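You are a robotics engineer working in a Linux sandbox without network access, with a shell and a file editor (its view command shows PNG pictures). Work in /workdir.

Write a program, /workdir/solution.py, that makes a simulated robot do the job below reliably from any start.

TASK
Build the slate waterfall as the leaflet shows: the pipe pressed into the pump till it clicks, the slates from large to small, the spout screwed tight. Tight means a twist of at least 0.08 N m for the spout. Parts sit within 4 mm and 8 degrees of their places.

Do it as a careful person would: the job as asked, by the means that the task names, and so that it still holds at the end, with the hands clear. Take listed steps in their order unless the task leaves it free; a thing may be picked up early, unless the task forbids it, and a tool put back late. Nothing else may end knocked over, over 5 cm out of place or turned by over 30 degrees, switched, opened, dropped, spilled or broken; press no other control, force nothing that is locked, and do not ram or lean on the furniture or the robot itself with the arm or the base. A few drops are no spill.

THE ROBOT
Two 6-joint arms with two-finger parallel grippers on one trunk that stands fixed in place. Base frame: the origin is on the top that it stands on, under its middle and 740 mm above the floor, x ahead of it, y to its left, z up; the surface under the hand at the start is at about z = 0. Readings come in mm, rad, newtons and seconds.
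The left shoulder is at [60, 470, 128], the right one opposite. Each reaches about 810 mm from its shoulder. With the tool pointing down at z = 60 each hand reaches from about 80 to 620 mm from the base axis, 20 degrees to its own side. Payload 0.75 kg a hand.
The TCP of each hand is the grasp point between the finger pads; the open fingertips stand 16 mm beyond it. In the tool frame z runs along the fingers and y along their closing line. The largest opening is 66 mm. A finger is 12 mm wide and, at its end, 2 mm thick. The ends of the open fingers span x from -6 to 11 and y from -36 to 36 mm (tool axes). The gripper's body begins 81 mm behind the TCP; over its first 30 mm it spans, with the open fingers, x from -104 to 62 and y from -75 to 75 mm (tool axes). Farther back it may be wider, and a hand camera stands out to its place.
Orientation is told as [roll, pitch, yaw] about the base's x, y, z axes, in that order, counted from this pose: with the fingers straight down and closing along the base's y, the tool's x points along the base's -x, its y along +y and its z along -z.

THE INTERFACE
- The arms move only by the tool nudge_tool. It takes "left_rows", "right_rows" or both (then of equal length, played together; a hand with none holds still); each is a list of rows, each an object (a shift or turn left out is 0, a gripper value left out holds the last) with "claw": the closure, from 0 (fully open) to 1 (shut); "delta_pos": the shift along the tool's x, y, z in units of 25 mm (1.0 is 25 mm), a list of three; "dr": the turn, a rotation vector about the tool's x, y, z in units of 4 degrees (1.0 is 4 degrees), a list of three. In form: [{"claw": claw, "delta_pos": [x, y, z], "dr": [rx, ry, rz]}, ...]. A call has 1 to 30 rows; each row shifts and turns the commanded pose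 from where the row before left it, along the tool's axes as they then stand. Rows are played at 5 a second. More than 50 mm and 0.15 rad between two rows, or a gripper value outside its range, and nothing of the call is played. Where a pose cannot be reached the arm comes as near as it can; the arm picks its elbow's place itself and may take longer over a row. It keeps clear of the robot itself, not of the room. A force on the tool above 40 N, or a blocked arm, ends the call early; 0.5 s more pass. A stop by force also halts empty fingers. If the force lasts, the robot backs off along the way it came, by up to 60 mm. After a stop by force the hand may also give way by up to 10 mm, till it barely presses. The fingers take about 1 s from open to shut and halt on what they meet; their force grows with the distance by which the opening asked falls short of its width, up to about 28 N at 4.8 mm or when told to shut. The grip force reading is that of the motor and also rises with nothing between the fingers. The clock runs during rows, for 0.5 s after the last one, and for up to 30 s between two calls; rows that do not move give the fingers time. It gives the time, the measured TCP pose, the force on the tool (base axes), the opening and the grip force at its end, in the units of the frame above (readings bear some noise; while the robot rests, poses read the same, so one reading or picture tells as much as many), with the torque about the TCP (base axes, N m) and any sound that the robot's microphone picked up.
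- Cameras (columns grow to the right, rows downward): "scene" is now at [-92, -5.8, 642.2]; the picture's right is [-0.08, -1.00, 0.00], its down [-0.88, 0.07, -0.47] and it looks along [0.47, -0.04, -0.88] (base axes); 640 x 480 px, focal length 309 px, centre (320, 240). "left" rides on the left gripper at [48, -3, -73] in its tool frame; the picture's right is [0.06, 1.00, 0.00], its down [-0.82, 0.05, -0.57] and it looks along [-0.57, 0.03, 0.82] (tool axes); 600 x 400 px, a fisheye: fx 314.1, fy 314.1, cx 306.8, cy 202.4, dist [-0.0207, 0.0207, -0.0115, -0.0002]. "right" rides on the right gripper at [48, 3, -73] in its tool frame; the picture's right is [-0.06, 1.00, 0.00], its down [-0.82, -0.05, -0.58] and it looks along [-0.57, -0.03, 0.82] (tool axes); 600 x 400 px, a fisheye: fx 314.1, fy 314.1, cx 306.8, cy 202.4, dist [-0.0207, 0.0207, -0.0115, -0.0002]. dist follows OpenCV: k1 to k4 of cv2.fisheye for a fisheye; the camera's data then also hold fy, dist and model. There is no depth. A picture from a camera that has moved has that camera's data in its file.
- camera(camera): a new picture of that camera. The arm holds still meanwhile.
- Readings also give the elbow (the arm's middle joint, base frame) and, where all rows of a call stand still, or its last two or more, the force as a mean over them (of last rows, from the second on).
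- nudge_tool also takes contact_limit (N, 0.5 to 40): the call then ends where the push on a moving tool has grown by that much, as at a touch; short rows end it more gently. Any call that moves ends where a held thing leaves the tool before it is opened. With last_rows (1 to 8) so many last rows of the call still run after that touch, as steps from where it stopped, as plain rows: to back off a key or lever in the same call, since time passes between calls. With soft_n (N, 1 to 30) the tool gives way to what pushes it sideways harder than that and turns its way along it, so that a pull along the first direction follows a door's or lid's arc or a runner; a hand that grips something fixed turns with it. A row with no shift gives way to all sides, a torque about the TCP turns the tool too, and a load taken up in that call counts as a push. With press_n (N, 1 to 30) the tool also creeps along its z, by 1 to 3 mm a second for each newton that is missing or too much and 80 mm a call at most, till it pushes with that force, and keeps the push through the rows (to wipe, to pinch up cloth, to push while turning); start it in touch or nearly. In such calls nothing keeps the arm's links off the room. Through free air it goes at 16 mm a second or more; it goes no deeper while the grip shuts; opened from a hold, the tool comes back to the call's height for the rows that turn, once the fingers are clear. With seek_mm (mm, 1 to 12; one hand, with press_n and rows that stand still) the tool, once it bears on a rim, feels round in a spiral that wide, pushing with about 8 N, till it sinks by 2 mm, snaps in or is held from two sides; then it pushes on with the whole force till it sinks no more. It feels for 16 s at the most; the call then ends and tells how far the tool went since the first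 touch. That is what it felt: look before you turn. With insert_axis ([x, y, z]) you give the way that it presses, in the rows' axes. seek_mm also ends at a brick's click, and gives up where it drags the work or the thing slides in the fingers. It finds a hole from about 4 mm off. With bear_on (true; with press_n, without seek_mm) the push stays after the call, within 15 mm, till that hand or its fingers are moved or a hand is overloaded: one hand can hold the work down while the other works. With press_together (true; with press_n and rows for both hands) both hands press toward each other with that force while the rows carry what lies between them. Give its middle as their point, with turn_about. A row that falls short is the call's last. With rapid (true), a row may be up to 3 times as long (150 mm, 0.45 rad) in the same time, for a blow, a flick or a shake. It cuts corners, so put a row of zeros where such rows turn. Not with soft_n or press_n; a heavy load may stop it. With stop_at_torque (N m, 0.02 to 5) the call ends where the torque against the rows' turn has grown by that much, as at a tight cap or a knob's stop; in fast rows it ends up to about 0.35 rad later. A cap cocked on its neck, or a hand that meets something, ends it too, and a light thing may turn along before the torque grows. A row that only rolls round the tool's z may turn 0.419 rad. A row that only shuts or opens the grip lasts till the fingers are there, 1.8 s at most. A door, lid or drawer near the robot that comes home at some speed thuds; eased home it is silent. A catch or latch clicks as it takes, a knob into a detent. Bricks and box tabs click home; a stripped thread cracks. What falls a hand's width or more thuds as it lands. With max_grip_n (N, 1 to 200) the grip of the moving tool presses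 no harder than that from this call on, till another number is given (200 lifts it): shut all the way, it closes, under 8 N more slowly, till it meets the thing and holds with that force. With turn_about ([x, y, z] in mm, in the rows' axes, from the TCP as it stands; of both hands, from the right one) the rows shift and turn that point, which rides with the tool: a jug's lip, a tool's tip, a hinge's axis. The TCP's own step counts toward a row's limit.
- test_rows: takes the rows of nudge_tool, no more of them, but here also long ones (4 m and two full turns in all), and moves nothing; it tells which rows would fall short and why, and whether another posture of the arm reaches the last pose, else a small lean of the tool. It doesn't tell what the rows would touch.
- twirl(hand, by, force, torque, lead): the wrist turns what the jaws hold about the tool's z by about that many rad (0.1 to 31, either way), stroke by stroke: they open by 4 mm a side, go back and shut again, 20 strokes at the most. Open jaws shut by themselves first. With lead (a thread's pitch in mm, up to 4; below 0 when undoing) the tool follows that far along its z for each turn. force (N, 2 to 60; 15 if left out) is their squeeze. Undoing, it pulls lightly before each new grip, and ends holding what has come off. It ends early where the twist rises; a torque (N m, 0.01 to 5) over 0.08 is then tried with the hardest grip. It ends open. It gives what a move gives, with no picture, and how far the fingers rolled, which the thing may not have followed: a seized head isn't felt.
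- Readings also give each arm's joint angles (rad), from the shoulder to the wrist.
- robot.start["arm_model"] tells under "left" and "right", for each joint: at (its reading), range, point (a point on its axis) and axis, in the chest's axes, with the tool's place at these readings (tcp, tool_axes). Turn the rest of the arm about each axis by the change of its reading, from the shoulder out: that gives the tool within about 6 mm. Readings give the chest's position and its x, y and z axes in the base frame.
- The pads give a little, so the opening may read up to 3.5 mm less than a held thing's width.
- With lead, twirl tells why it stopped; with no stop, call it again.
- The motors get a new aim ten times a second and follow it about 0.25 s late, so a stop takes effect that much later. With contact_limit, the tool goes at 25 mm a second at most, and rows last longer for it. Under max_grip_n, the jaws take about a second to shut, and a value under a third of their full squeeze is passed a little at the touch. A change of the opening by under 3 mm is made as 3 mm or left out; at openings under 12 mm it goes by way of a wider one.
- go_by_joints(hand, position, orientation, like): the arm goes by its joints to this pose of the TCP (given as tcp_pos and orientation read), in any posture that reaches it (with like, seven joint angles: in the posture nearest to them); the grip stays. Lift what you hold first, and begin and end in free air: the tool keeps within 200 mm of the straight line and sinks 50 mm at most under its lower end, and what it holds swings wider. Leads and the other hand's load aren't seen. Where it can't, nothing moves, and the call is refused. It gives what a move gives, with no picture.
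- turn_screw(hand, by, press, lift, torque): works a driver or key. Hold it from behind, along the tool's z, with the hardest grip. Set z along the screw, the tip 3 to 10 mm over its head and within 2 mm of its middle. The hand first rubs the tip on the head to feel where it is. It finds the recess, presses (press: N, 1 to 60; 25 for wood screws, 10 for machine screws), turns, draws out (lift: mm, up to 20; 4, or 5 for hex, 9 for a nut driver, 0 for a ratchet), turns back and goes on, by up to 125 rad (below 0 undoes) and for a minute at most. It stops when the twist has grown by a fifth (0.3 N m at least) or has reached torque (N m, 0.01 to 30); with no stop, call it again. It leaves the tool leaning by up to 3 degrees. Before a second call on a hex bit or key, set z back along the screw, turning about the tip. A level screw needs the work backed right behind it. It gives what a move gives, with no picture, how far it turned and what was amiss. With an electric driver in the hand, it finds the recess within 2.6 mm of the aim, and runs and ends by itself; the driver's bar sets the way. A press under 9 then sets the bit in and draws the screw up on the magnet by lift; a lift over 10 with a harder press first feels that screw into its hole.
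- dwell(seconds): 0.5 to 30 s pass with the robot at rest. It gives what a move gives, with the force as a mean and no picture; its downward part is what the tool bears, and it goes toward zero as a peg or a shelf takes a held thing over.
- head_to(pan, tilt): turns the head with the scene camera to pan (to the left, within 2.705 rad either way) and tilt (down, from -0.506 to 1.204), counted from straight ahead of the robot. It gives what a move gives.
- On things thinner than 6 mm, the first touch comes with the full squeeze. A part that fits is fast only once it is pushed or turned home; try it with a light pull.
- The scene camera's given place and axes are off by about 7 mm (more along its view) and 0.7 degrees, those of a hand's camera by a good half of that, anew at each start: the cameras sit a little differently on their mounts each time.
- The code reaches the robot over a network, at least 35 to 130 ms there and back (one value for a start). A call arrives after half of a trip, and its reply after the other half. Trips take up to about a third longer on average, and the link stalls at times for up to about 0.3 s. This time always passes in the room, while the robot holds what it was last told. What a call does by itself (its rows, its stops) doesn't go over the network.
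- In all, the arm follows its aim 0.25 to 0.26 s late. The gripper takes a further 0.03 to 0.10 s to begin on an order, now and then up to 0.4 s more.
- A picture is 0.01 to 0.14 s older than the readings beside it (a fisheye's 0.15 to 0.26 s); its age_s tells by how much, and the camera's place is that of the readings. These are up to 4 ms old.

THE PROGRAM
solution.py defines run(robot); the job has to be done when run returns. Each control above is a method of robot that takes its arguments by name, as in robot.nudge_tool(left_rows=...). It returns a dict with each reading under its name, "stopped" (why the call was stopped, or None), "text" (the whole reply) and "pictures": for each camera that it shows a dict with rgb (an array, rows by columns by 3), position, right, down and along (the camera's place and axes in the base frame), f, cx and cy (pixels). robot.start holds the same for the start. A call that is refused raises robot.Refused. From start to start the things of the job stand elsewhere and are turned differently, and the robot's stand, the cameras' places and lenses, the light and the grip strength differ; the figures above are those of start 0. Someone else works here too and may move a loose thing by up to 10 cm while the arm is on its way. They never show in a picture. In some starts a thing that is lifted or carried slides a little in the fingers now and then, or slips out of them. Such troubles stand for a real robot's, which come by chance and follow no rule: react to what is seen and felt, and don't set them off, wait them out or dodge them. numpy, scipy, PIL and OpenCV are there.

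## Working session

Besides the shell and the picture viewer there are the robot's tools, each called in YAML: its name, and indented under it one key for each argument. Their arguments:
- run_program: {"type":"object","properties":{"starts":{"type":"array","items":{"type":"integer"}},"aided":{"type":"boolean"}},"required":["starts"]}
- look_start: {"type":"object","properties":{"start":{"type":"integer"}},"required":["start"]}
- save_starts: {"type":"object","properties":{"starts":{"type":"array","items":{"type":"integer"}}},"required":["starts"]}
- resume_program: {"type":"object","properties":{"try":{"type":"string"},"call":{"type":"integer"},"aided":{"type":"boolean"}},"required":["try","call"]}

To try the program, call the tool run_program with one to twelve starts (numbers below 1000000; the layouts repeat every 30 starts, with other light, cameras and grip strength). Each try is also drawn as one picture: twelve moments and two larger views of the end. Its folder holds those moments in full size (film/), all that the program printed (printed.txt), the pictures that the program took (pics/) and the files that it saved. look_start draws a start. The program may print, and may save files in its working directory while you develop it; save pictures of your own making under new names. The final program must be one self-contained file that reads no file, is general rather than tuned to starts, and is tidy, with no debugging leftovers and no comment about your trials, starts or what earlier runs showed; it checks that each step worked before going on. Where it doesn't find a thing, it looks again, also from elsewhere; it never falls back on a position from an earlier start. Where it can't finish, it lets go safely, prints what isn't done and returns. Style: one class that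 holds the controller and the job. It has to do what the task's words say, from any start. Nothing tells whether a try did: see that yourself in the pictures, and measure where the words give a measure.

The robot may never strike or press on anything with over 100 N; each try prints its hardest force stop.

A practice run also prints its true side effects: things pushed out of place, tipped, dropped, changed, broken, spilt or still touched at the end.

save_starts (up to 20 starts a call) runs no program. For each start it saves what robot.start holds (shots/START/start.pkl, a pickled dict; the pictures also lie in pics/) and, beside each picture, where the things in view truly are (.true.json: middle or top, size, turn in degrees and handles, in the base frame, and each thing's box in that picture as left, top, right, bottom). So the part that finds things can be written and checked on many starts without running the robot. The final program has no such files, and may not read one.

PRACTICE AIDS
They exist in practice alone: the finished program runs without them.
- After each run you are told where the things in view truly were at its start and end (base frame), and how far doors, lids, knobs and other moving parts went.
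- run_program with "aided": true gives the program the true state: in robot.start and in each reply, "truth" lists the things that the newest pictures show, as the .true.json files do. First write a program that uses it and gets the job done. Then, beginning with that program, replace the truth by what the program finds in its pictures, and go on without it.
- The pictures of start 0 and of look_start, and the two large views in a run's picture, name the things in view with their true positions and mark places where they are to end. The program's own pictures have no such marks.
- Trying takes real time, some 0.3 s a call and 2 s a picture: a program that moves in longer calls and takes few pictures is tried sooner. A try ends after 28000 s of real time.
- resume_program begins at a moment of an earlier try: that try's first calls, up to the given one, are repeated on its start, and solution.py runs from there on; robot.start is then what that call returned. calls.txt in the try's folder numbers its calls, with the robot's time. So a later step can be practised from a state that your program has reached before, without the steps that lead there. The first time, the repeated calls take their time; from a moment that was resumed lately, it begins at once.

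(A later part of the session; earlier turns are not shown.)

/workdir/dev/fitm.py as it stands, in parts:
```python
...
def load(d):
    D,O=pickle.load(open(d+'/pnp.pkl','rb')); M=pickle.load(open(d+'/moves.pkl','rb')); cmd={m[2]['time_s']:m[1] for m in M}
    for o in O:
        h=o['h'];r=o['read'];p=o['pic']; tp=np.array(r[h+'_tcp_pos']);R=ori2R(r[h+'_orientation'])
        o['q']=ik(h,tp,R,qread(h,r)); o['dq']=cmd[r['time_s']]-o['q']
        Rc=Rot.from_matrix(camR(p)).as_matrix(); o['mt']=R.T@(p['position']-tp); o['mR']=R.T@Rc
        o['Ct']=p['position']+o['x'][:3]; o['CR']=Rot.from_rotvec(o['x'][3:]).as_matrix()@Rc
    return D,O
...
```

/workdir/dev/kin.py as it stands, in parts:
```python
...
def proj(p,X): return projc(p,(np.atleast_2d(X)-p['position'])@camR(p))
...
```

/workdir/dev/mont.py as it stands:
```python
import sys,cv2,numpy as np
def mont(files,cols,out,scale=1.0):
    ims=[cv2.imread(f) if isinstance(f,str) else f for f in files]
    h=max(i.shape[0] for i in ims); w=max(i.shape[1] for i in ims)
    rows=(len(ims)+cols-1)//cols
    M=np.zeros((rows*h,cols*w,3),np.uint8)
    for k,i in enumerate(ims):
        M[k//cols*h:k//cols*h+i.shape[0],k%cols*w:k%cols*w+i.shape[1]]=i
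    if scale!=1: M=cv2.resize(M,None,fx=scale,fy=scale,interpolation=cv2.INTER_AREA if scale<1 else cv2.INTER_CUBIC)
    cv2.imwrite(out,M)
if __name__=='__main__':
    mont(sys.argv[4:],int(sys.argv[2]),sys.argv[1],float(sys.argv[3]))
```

run_program:
  starts: [31,33,36,37,38,41,45,49,53,58]
  aided: true

```text
start 31: the program ran to its end; ended at 110 s after 87 calls; force stops 0; side effects: none; picture: runs/011_start31/film.png
truly, at the start (base frame, mm): waterfall basin middle [310.0, 139.0, 28.0], turned -90.0 degrees; cordless pump middle [447.0, 311.0, 17.0], turned 174.0 degrees; filter jacket middle [196.0, 343.0, 13.0], turned -169.0 degrees; basin deck middle [438.0, 532.0, 11.0], turned 5.0 degrees; largest slate middle [104.0, 143.0, 5.0], turned -57.0 degrees; spacer middle [327.0, -284.0, 7.0], turned -16.0 degrees; large slate middle [550.0, -127.0, 5.0], turned -92.0 degrees; spacer middle [280.0, -36.0, 7.0], turned -157.0 degrees; middle slate middle [33.0, -156.0, 5.0], turned -132.0 degrees; spacer middle [461.0, 141.0, 7.0], turned 38.0 degrees; small slate middle [450.0, -200.0, 5.0], turned 178.0 degrees; spacer middle [103.0, 35.0, 7.0], turned -63.0 degrees; smallest slate middle [454.0, 88.0, 5.0], turned -180.0 degrees; plant cup middle [352.0, -42.0, 33.0], turned -48.0 degrees; plant cup middle [500.0, -269.0, 33.0], turned 146.0 degrees; riser pipe middle [242.0, 485.0, 84.0], turned -124.0 degrees
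truly, at the end (base frame, mm): waterfall basin middle [310.0, 139.0, 28.0], turned -90.0 degrees; cordless pump middle [447.0, 311.0, 17.0], turned 174.0 degrees; filter jacket middle [196.0, 343.0, 13.0], turned -169.0 degrees; basin deck middle [438.0, 532.0, 11.0], turned 5.0 degrees; largest slate middle [104.0, 143.0, 5.0], turned -57.0 degrees; spacer middle [327.0, -284.0, 7.0], turned -16.0 degrees; large slate middle [550.0, -127.0, 5.0], turned -92.0 degrees; spacer middle [280.0, -36.0, 7.0], turned -157.0 degrees; middle slate middle [33.0, -156.0, 5.0], turned -132.0 degrees; spacer middle [461.0, 141.0, 7.0], turned 38.0 degrees; small slate middle [450.0, -200.0, 5.0], turned 178.0 degrees; spacer middle [103.0, 35.0, 7.0], turned -63.0 degrees; smallest slate middle [454.0, 88.0, 5.0], turned -180.0 degrees; plant cup middle [352.0, -42.0, 33.0], turned -48.0 degrees; plant cup middle [500.0, -269.0, 33.0], turned 146.0 degrees; riser pipe middle [242.0, 485.0, 84.0], turned -124.0 degrees

start 33: the program ran to its end; ended at 100 s after 87 calls; force stops 0; side effects: none; picture: runs/011_start33/film.png
truly, at the start (base frame, mm): waterfall basin middle [328.0, -9.0, 28.0], turned -89.0 degrees; cordless pump middle [119.0, 15.0, 17.0], turned -95.0 degrees; filter jacket middle [169.0, 91.0, 13.0], turned 152.0 degrees; basin deck middle [446.0, 365.0, 11.0], turned 157.0 degrees; largest slate middle [237.0, -225.0, 5.0], turned -70.0 degrees; spacer middle [508.0, -404.0, 7.0], turned -177.0 degrees; large slate middle [398.0, -248.0, 5.0], turned 154.0 degrees; spacer middle [375.0, -339.0, 7.0], turned -177.0 degrees; middle slate middle [617.0, -306.0, 5.0], turned 30.0 degrees; spacer middle [407.0, -164.0, 7.0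], turned 41.0 degrees; small slate middle [275.0, -405.0, 5.0], turned 129.0 degrees; spacer middle [430.0, -537.0, 7.0], turned 161.0 degrees; smallest slate middle [65.0, -144.0, 5.0], turned 93.0 degrees; plant cup middle [453.0, -109.0, 33.0], turned -84.0 degrees; plant cup middle [110.0, -353.0, 33.0], turned -129.0 degrees; riser pipe middle [264.0, 284.0, 84.0], turned -118.0 degrees
truly, at the end (base frame, mm): waterfall basin middle [328.0, -9.0, 28.0], turned -89.0 degrees; cordless pump middle [119.0, 15.0, 17.0], turned -95.0 degrees; filter jacket middle [169.0, 91.0, 13.0], turned 152.0 degrees; basin deck middle [446.0, 365.0, 11.0], turned 157.0 degrees; largest slate middle [237.0, -225.0, 5.0], turned -70.0 degrees; spacer middle [508.0, -404.0, 7.0], turned -177.0 degrees; large slate middle [398.0, -248.0, 5.0], turned 154.0 degrees; spacer middle [375.0, -339.0, 7.0], turned -177.0 degrees; middle slate middle [617.0, -306.0, 5.0], turned 30.0 degrees; spacer middle [407.0, -164.0, 7.0], turned 41.0 degrees; small slate middle [275.0, -405.0, 5.0], turned 129.0 degrees; spacer middle [430.0, -537.0, 7.0], turned 161.0 degrees; smallest slate middle [65.0, -144.0, 5.0], turned 93.0 degrees; plant cup middle [453.0, -109.0, 33.0], turned -84.0 degrees; plant cup middle [110.0, -353.0, 33.0], turned -129.0 degrees; riser pipe middle [264.0, 284.0, 84.0], turned -118.0 degrees

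start 36: the program ran to its end; ended at 114 s after 87 calls; force stops 0; side effects: none; picture: runs/011_start36/film.png
truly, at the start (base frame, mm): waterfall basin middle [335.0, 201.0, 28.0], turned -73.0 degrees; cordless pump middle [190.0, 378.0, 17.0], turned -64.0 degrees; filter jacket middle [87.0, 600.0, 13.0], turned -141.0 degrees; basin deck middle [417.0, 512.0, 11.0], turned 85.0 degrees; largest slate middle [105.0, 161.0, 5.0], turned -65.0 degrees; spacer middle [344.0, -140.0, 7.0], turned -102.0 degrees; large slate middle [100.0, 14.0, 5.0], turned 93.0 degrees; spacer middle [472.0, 114.0, 7.0], turned 3.0 degrees; middle slate middle [429.0, -35.0, 5.0], turned -144.0 degrees; spacer middle [478.0, -145.0, 7.0], turned -100.0 degrees; small slate middle [551.0, -65.0, 5.0], turned -38.0 degrees; spacer middle [419.0, -204.0, 7.0], turned -157.0 degrees; smallest slate middle [383.0, -304.0, 5.0], turned 95.0 degrees; plant cup middle [544.0, -215.0, 33.0], turned 129.0 degrees; plant cup middle [343.0, -68.0, 33.0], turned -87.0 degrees; riser pipe middle [279.0, 533.0, 84.0], turned -126.0 degrees
truly, at the end (base frame, mm): waterfall basin middle [335.0, 201.0, 28.0], turned -73.0 degrees; cordless pump middle [190.0, 378.0, 17.0], turned -64.0 degrees; filter jacket middle [87.0, 600.0, 13.0], turned -141.0 degrees; basin deck middle [417.0, 512.0, 11.0], turned 85.0 degrees; largest slate middle [105.0, 161.0, 5.0], turned -65.0 degrees; spacer middle [344.0, -140.0, 7.0], turned -102.0 degrees; large slate middle [100.0, 14.0, 5.0], turned 93.0 degrees; spacer middle [472.0, 114.0, 7.0], turned 3.0 degrees; middle slate middle [429.0, -35.0, 5.0], turned -144.0 degrees; spacer middle [478.0, -145.0, 7.0], turned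 -100.0 degrees; small slate middle [551.0, -65.0, 5.0], turned -38.0 degrees; spacer middle [419.0, -204.0, 7.0], turned -157.0 degrees; smallest slate middle [383.0, -304.0, 5.0], turned 95.0 degrees; plant cup middle [544.0, -215.0, 33.0], turned 129.0 degrees; plant cup middle [343.0, -68.0, 33.0], turned -87.0 degrees; riser pipe middle [279.0, 533.0, 84.0], turned -126.0 degrees

start 37: the program ran to its end; ended at 122 s after 87 calls; force stops 0; side effects: none; picture: runs/011_start37/film.png
truly, at the start (base frame, mm): waterfall basin middle [217.0, 177.0, 28.0], turned 157.0 degrees; cordless pump middle [190.0, 352.0, 17.0], turned 34.0 degrees; filter jacket middle [115.0, 629.0, 13.0], turned 165.0 degrees; basin deck middle [385.0, 487.0, 11.0], turned -97.0 degrees; largest slate middle [445.0, -78.0, 5.0], turned 65.0 degrees; spacer middle [557.0, -51.0, 7.0], turned -167.0 degrees; large slate middle [415.0, 220.0, 5.0], turned 120.0 degrees; spacer middle [515.0, -206.0, 7.0], turned 134.0 degrees; middle slate middle [163.0, -271.0, 5.0], turned -135.0 degrees; spacer middle [404.0, 106.0, 7.0], turned -127.0 degrees; small slate middle [629.0, -117.0, 5.0], turned 20.0 degrees; spacer middle [653.0, -40.0, 7.0], turned 140.0 degrees; smallest slate middle [292.0, -163.0, 5.0], turned 9.0 degrees; plant cup middle [292.0, -231.0, 33.0], turned 88.0 degrees; plant cup middle [461.0, 54.0, 33.0], turned 174.0 degrees; riser pipe middle [204.0, 520.0, 84.0], turned -69.0 degrees
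truly, at the end (base frame, mm): waterfall basin middle [217.0, 177.0, 28.0], turned 157.0 degrees; cordless pump middle [190.0, 352.0, 17.0], turned 34.0 degrees; filter jacket middle [115.0, 629.0, 13.0], turned 165.0 degrees; basin deck middle [385.0, 487.0, 11.0], turned -97.0 degrees; largest slate middle [445.0, -78.0, 5.0], turned 65.0 degrees; spacer middle [557.0, -51.0, 7.0], turned -167.0 degrees; large slate middle [415.0, 220.0, 5.0], turned 120.0 degrees; spacer middle [515.0, -206.0, 7.0], turned 134.0 degrees; middle slate middle [163.0, -271.0, 5.0], turned -135.0 degrees; spacer middle [404.0, 106.0, 7.0], turned -127.0 degrees; small slate middle [629.0, -117.0, 5.0], turned 20.0 degrees; spacer middle [653.0, -40.0, 7.0], turned 140.0 degrees; smallest slate middle [292.0, -163.0, 5.0], turned 9.0 degrees; plant cup middle [292.0, -231.0, 33.0], turned 88.0 degrees; plant cup middle [461.0, 54.0, 33.0], turned 174.0 degrees; riser pipe middle [204.0, 520.0, 84.0], turned -69.0 degrees

start 38: the program ran to its end; ended at 109 s after 87 calls; force stops 0; side effects: none; picture: runs/011_start38/film.png
truly, at the start (base frame, mm): waterfall basin middle [324.0, -34.0, 28.0], turned -87.0 degrees; cordless pump middle [147.0, 123.0, 17.0], turned -41.0 degrees; filter jacket middle [460.0, 36.0, 13.0], turned -72.0 degrees; basin deck middle [345.0, 265.0, 11.0], turned -116.0 degrees; largest slate middle [248.0, -247.0, 5.0], turned -84.0 degrees; spacer middle [490.0, -537.0, 7.0], turned -50.0 degrees; large slate middle [27.0, -227.0, 5.0], turned 13.0 degrees; spacer middle [200.0, -90.0, 7.0], turned 16.0 degrees; middle slate middle [377.0, -300.0, 5.0], turned -103.0 degrees; spacer middle [537.0, -278.0, 7.0],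 turned 86.0 degrees; small slate middle [371.0, -468.0, 5.0], turned -96.0 degrees; spacer middle [336.0, -179.0, 7.0], turned -95.0 degrees; smallest slate middle [118.0, -327.0, 5.0], turned 47.0 degrees; plant cup middle [481.0, -417.0, 33.0], turned -144.0 degrees; plant cup middle [411.0, -212.0, 33.0], turned 83.0 degrees; riser pipe middle [177.0, 257.0, 84.0], turned -119.0 degrees
truly, at the end (base frame, mm): waterfall basin middle [324.0, -34.0, 28.0], turned -87.0 degrees; cordless pump middle [147.0, 123.0, 17.0], turned -41.0 degrees; filter jacket middle [460.0, 36.0, 13.0], turned -72.0 degrees; basin deck middle [345.0, 265.0, 11.0], turned -116.0 degrees; largest slate middle [248.0, -247.0, 5.0], turned -84.0 degrees; spacer middle [490.0, -537.0, 7.0], turned -50.0 degrees; large slate middle [27.0, -227.0, 5.0], turned 13.0 degrees; spacer middle [200.0, -90.0, 7.0], turned 16.0 degrees; middle slate middle [377.0, -300.0, 5.0], turned -103.0 degrees; spacer middle [537.0, -278.0, 7.0], turned 86.0 degrees; small slate middle [371.0, -468.0, 5.0], turned -96.0 degrees; spacer middle [336.0, -179.0, 7.0], turned -95.0 degrees; smallest slate middle [118.0, -327.0, 5.0], turned 47.0 degrees; plant cup middle [481.0, -417.0, 33.0], turned -144.0 degrees; plant cup middle [411.0, -212.0, 33.0], turned 83.0 degrees; riser pipe middle [177.0, 257.0, 84.0], turned -119.0 degrees

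start 41: the program ran to its end; ended at 116 s after 87 calls; force stops 0; side effects: none; picture: runs/011_start41/film.png
truly, at the start (base frame, mm): waterfall basin middle [310.0, 112.0, 28.0], turned -87.0 degrees; cordless pump middle [278.0, 278.0, 17.0], turned 105.0 degrees; filter jacket middle [151.0, 51.0, 13.0], turned -144.0 degrees; basin deck middle [400.0, 350.0, 11.0], turned -90.0 degrees; largest slate middle [291.0, -196.0, 5.0], turned 148.0 degrees; spacer middle [494.0, -168.0, 7.0], turned -71.0 degrees; large slate middle [415.0, -75.0, 5.0], turned -81.0 degrees; spacer middle [222.0, -365.0, 7.0], turned -172.0 degrees; middle slate middle [268.0, -83.0, 5.0], turned -172.0 degrees; spacer middle [451.0, 177.0, 7.0], turned 42.0 degrees; small slate middle [395.0, -421.0, 5.0], turned -65.0 degrees; spacer middle [510.0, -318.0, 7.0], turned -173.0 degrees; smallest slate middle [72.0, -298.0, 5.0], turned -104.0 degrees; plant cup middle [48.0, -102.0, 33.0], turned 123.0 degrees; plant cup middle [448.0, -330.0, 33.0], turned 75.0 degrees; riser pipe middle [156.0, 325.0, 84.0], turned -62.0 degrees
truly, at the end (base frame, mm): waterfall basin middle [310.0, 112.0, 28.0], turned -87.0 degrees; cordless pump middle [278.0, 278.0, 17.0], turned 105.0 degrees; filter jacket middle [151.0, 51.0, 13.0], turned -144.0 degrees; basin deck middle [400.0, 350.0, 11.0], turned -90.0 degrees; largest slate middle [291.0, -196.0, 5.0], turned 148.0 degrees; spacer middle [494.0, -168.0, 7.0], turned -71.0 degrees; large slate middle [415.0, -75.0, 5.0], turned -81.0 degrees; spacer middle [222.0, -365.0, 7.0], turned -172.0 degrees; middle slate middle [268.0, -83.0, 5.0], turned -172.0 degrees; spacer middle [451.0, 177.0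, 7.0], turned 42.0 degrees; small slate middle [395.0, -421.0, 5.0], turned -65.0 degrees; spacer middle [510.0, -318.0, 7.0], turned -173.0 degrees; smallest slate middle [72.0, -298.0, 5.0], turned -104.0 degrees; plant cup middle [48.0, -102.0, 33.0], turned 123.0 degrees; plant cup middle [448.0, -330.0, 33.0], turned 75.0 degrees; riser pipe middle [156.0, 325.0, 84.0], turned -62.0 degrees

start 45: the program ran to its end; ended at 101 s after 87 calls; force stops 0; side effects: none; picture: runs/011_start45/film.png
truly, at the start (base frame, mm): waterfall basin middle [385.0, 252.0, 28.0], turned -89.0 degrees; cordless pump middle [267.0, 507.0, 17.0], turned 106.0 degrees; filter jacket middle [175.0, 720.0, 13.0], turned 107.0 degrees; basin deck middle [411.0, 511.0, 11.0], turned -96.0 degrees; largest slate middle [225.0, 219.0, 5.0], turned -89.0 degrees; spacer middle [259.0, 31.0, 7.0], turned 41.0 degrees; large slate middle [122.0, 318.0, 5.0], turned -123.0 degrees; spacer middle [74.0, 170.0, 7.0], turned 28.0 degrees; middle slate middle [386.0, 12.0, 5.0], turned 132.0 degrees; spacer middle [567.0, -171.0, 7.0], turned -160.0 degrees; small slate middle [391.0, -146.0, 5.0], turned -105.0 degrees; spacer middle [93.0, 31.0, 7.0], turned -85.0 degrees; smallest slate middle [559.0, -73.0, 5.0], turned -154.0 degrees; plant cup middle [198.0, 46.0, 33.0], turned -124.0 degrees; plant cup middle [243.0, -113.0, 33.0], turned 144.0 degrees; riser pipe middle [228.0, 593.0, 84.0], turned -87.0 degrees
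truly, at the end (base frame, mm): waterfall basin middle [385.0, 252.0, 28.0], turned -89.0 degrees; cordless pump middle [267.0, 507.0, 17.0], turned 106.0 degrees; filter jacket middle [175.0, 720.0, 13.0], turned 107.0 degrees; basin deck middle [411.0, 511.0, 11.0], turned -96.0 degrees; largest slate middle [225.0, 219.0, 5.0], turned -89.0 degrees; spacer middle [259.0, 31.0, 7.0], turned 41.0 degrees; large slate middle [122.0, 318.0, 5.0], turned -123.0 degrees; spacer middle [74.0, 170.0, 7.0], turned 28.0 degrees; middle slate middle [386.0, 12.0, 5.0], turned 132.0 degrees; spacer middle [567.0, -171.0, 7.0], turned -160.0 degrees; small slate middle [391.0, -146.0, 5.0], turned -105.0 degrees; spacer middle [93.0, 31.0, 7.0], turned -85.0 degrees; smallest slate middle [559.0, -73.0, 5.0], turned -154.0 degrees; plant cup middle [198.0, 46.0, 33.0], turned -124.0 degrees; plant cup middle [243.0, -113.0, 33.0], turned 144.0 degrees; riser pipe middle [228.0, 593.0, 84.0], turned -87.0 degrees

start 49: the program ran to its end; ended at 105 s after 87 calls; force stops 0; side effects: none; picture: runs/011_start49/film.png
truly, at the start (base frame, mm): waterfall basin middle [374.0, 29.0, 28.0], turned -180.0 degrees; cordless pump middle [438.0, -109.0, 17.0], turned 130.0 degrees; filter jacket middle [146.0, 256.0, 13.0], turned 100.0 degrees; basin deck middle [395.0, 289.0, 11.0], turned -92.0 degrees; largest slate middle [167.0, 36.0, 5.0], turned 28.0 degrees; spacer middle [435.0, -380.0, 7.0], turned -167.0 degrees; large slate middle [434.0, -213.0, 5.0], turned 149.0 degrees; spacer middle [242.0, -381.0, 7.0], turned 150.0 degrees; middle slate middle [138.0, -151.0, 5.0], turned -47.0 degrees; spacer middle [333.0, -379.0, 7.0],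 turned 176.0 degrees; small slate middle [324.0, -312.0, 5.0], turned 169.0 degrees; spacer middle [534.0, -273.0, 7.0], turned -161.0 degrees; smallest slate middle [528.0, -460.0, 5.0], turned -15.0 degrees; plant cup middle [193.0, -61.0, 33.0], turned 66.0 degrees; plant cup middle [345.0, -441.0, 33.0], turned 67.0 degrees; riser pipe middle [273.0, 376.0, 84.0], turned -80.0 degrees
truly, at the end (base frame, mm): waterfall basin middle [374.0, 29.0, 28.0], turned -180.0 degrees; cordless pump middle [438.0, -109.0, 17.0], turned 130.0 degrees; filter jacket middle [146.0, 256.0, 13.0], turned 100.0 degrees; basin deck middle [395.0, 289.0, 11.0], turned -92.0 degrees; largest slate middle [167.0, 36.0, 5.0], turned 28.0 degrees; spacer middle [435.0, -380.0, 7.0], turned -167.0 degrees; large slate middle [434.0, -213.0, 5.0], turned 149.0 degrees; spacer middle [242.0, -381.0, 7.0], turned 150.0 degrees; middle slate middle [138.0, -151.0, 5.0], turned -47.0 degrees; spacer middle [333.0, -379.0, 7.0], turned 176.0 degrees; small slate middle [324.0, -312.0, 5.0], turned 169.0 degrees; spacer middle [534.0, -273.0, 7.0], turned -161.0 degrees; smallest slate middle [528.0, -460.0, 5.0], turned -15.0 degrees; plant cup middle [193.0, -61.0, 33.0], turned 66.0 degrees; plant cup middle [345.0, -441.0, 33.0], turned 67.0 degrees; riser pipe middle [273.0, 376.0, 84.0], turned -80.0 degrees

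start 53: the program ran to its end; ended at 104 s after 87 calls; force stops 0; side effects: none; picture: runs/011_start53/film.png
truly, at the start (base frame, mm): waterfall basin middle [305.0, 90.0, 28.0], turned -90.0 degrees; cordless pump middle [313.0, -106.0, 17.0], turned -133.0 degrees; filter jacket middle [238.0, 485.0, 13.0], turned -127.0 degrees; basin deck middle [387.0, 340.0, 11.0], turned -86.0 degrees; largest slate middle [55.0, -215.0, 5.0], turned -130.0 degrees; spacer middle [324.0, -269.0, 7.0], turned 88.0 degrees; large slate middle [552.0, -337.0, 5.0], turned 59.0 degrees; spacer middle [333.0, -180.0, 7.0], turned 160.0 degrees; middle slate middle [108.0, 120.0, 5.0], turned 112.0 degrees; spacer middle [422.0, -363.0, 7.0], turned -160.0 degrees; small slate middle [446.0, -45.0, 5.0], turned -37.0 degrees; spacer middle [449.0, 61.0, 7.0], turned -154.0 degrees; smallest slate middle [218.0, -302.0, 5.0], turned 120.0 degrees; plant cup middle [415.0, -186.0, 33.0], turned 40.0 degrees; plant cup middle [212.0, -95.0, 33.0], turned -178.0 degrees; riser pipe middle [204.0, 371.0, 84.0], turned -112.0 degrees
truly, at the end (base frame, mm): waterfall basin middle [305.0, 90.0, 28.0], turned -90.0 degrees; cordless pump middle [313.0, -106.0, 17.0], turned -133.0 degrees; filter jacket middle [238.0, 485.0, 13.0], turned -127.0 degrees; basin deck middle [387.0, 340.0, 11.0], turned -86.0 degrees; largest slate middle [55.0, -215.0, 5.0], turned -130.0 degrees; spacer middle [324.0, -269.0, 7.0], turned 88.0 degrees; large slate middle [552.0, -337.0, 5.0], turned 59.0 degrees; spacer middle [333.0, -180.0, 7.0], turned 160.0 degrees; middle slate middle [108.0, 120.0, 5.0], turned 112.0 degrees; spacer middle [422.0, -363.0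, 7.0], turned -160.0 degrees; small slate middle [446.0, -45.0, 5.0], turned -37.0 degrees; spacer middle [449.0, 61.0, 7.0], turned -154.0 degrees; smallest slate middle [218.0, -302.0, 5.0], turned 120.0 degrees; plant cup middle [415.0, -186.0, 33.0], turned 40.0 degrees; plant cup middle [212.0, -95.0, 33.0], turned -178.0 degrees; riser pipe middle [204.0, 371.0, 84.0], turned -112.0 degrees

start 58: the program ran to its end; ended at 112 s after 87 calls; force stops 0; side effects: none; picture: runs/011_start58/film.png
truly, at the start (base frame, mm): waterfall basin middle [256.0, 133.0, 28.0], turned -174.0 degrees; cordless pump middle [249.0, 334.0, 17.0], turned -160.0 degrees; filter jacket middle [149.0, 318.0, 13.0], turned -161.0 degrees; basin deck middle [389.0, 430.0, 11.0], turned -102.0 degrees; largest slate middle [135.0, -5.0, 5.0], turned 178.0 degrees; spacer middle [564.0, -40.0, 7.0], turned 39.0 degrees; large slate middle [157.0, -266.0, 5.0], turned 24.0 degrees; spacer middle [253.0, -55.0, 7.0], turned 171.0 degrees; middle slate middle [447.0, 171.0, 5.0], turned -90.0 degrees; spacer middle [421.0, 50.0, 7.0], turned -88.0 degrees; small slate middle [587.0, -181.0, 5.0], turned 118.0 degrees; spacer middle [321.0, -282.0, 7.0], turned -127.0 degrees; smallest slate middle [85.0, -104.0, 5.0], turned -179.0 degrees; plant cup middle [476.0, -28.0, 33.0], turned 17.0 degrees; plant cup middle [400.0, -53.0, 33.0], turned 9.0 degrees; riser pipe middle [243.0, 589.0, 84.0], turned -71.0 degrees
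truly, at the end (base frame, mm): waterfall basin middle [256.0, 133.0, 28.0], turned -174.0 degrees; cordless pump middle [249.0, 334.0, 17.0], turned -160.0 degrees; filter jacket middle [149.0, 318.0, 13.0], turned -161.0 degrees; basin deck middle [389.0, 430.0, 11.0], turned -102.0 degrees; largest slate middle [135.0, -5.0, 5.0], turned 178.0 degrees; spacer middle [564.0, -40.0, 7.0], turned 39.0 degrees; large slate middle [157.0, -266.0, 5.0], turned 24.0 degrees; spacer middle [253.0, -55.0, 7.0], turned 171.0 degrees; middle slate middle [447.0, 171.0, 5.0], turned -90.0 degrees; spacer middle [421.0, 50.0, 7.0], turned -88.0 degrees; small slate middle [587.0, -181.0, 5.0], turned 118.0 degrees; spacer middle [321.0, -282.0, 7.0], turned -127.0 degrees; smallest slate middle [85.0, -104.0, 5.0], turned -179.0 degrees; plant cup middle [476.0, -28.0, 33.0], turned 17.0 degrees; plant cup middle [400.0, -53.0, 33.0], turned 9.0 degrees; riser pipe middle [243.0, 589.0, 84.0], turned -71.0 degrees
```

```bash
cd /workdir; cat > dev/t6.py <<'E'
import sys; sys.path.insert(0,'dev')
from kin import *
from mont import mont
ims=[]
for s in (31,33,36,37,45,49):
  L=pickle.load(open(f'runs/011_start{s}/log.pkl','rb'))
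  p=L[1]['pictures']['scene']
  u,v=np.meshgrid(np.arange(900,-800,-2.),np.arange(800,-120,-2.))
  m=proj(p,np.c_[v.ravel(),u.ravel(),np.full(u.size,8)]).reshape(*u.shape,2).astype(np.float32)
  ims.append(cv2.remap(p['rgb'][:,:,::-1],m[...,0],m[...,1],cv2.INTER_CUBIC))
mont(ims,2,'view/a.png')
E
python3 dev/t6.py
```

```text
(no output)
```

View /workdir/view/a.png

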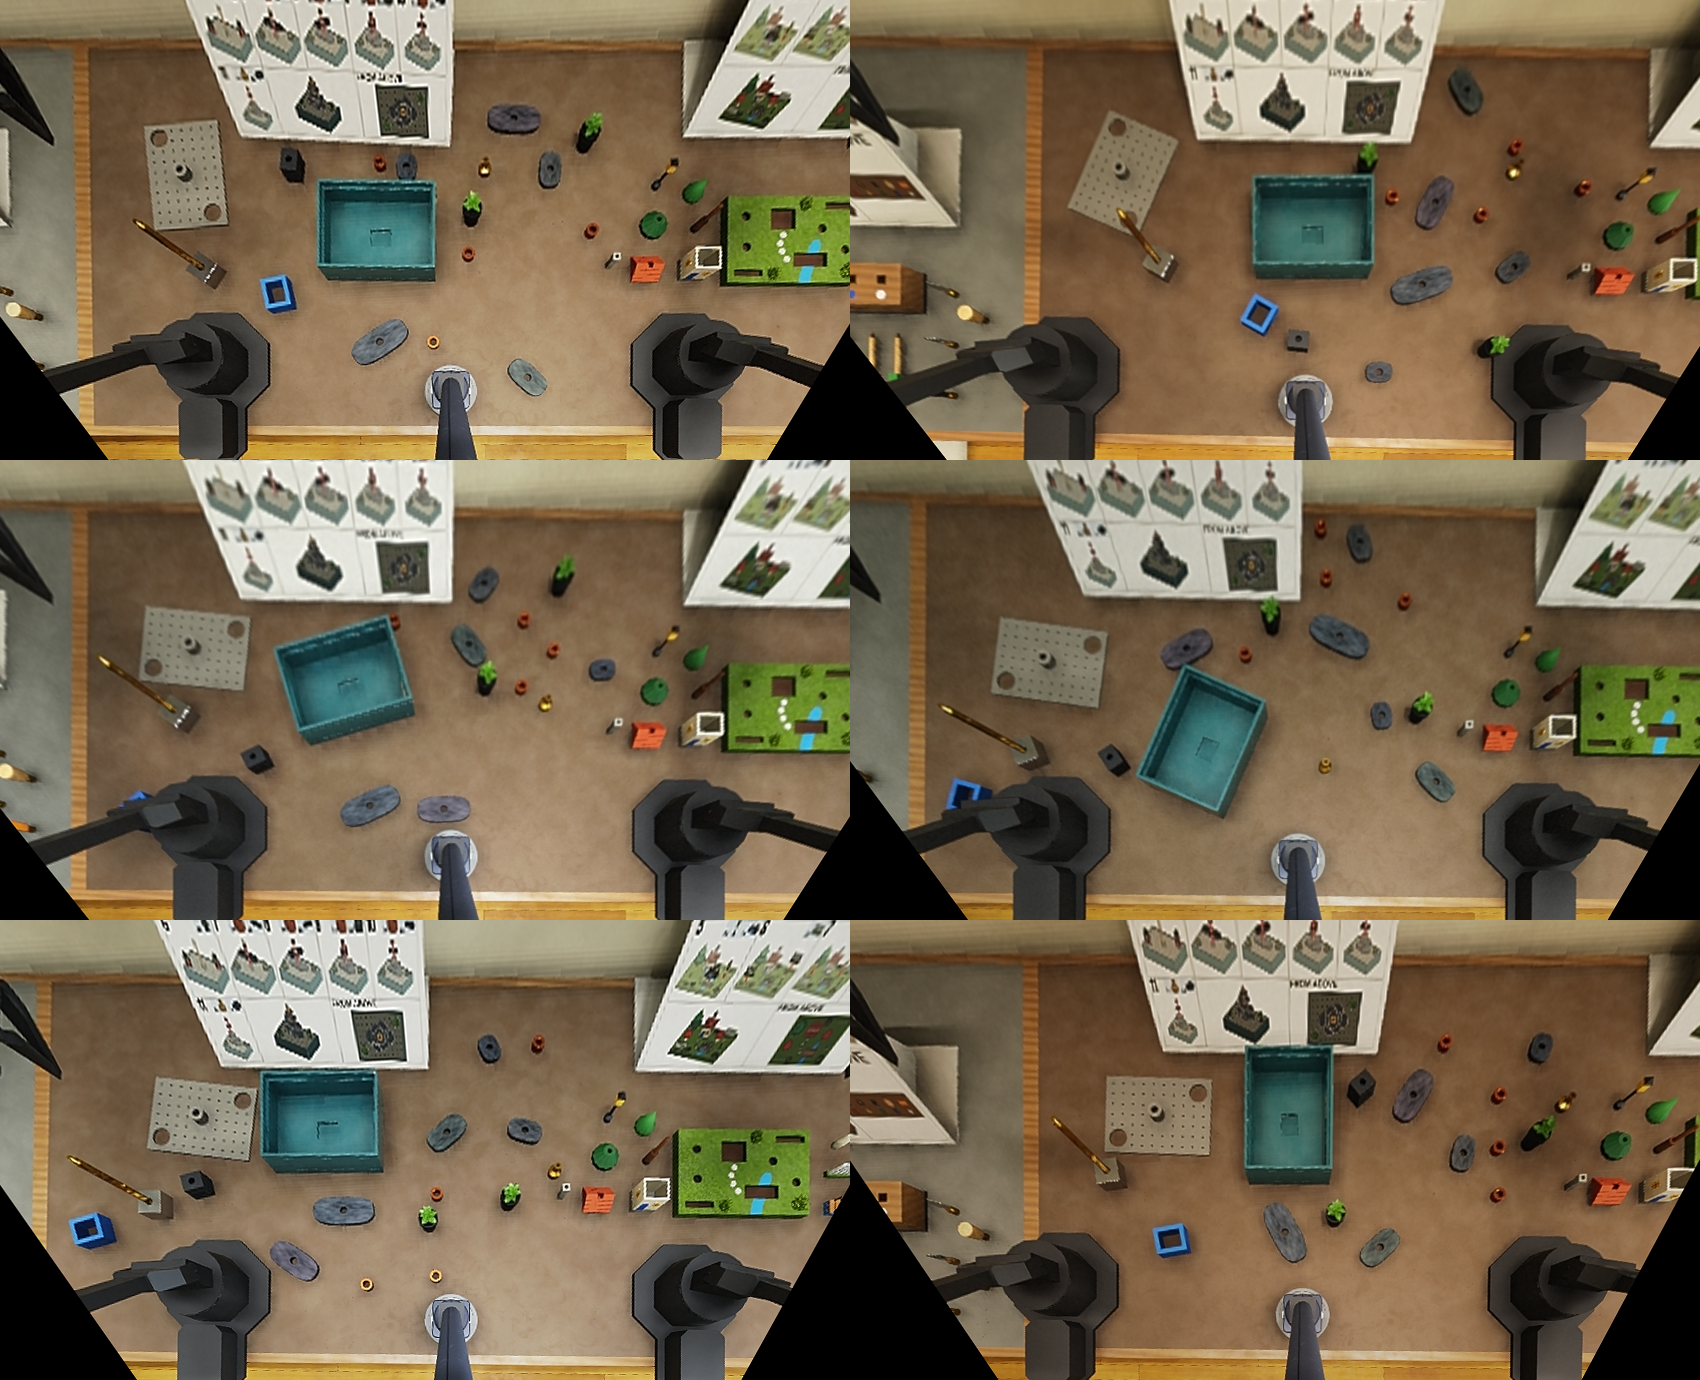

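```bash
cd /workdir; cat > dev/t7.py <<'E'
import sys; sys.path.insert(0,'dev')
from kin import *
from mont import mont
ims=[]
for s,ii in ((31,(3,15,22)),(36,(4,16,23)),(45,(5,17,24)),(58,(6,18,21))):
  L=pickle.load(open(f'runs/011_start{s}/log.pkl','rb'))
  for i in ii: ims.append(np.ascontiguousarray(list(L[i]['pictures'].values())[0]['rgb'][::-1,::-1,::-1]))
mont(ims,3,'view/a.png')
E
python3 dev/t7.py
```

```text
(no output)
```

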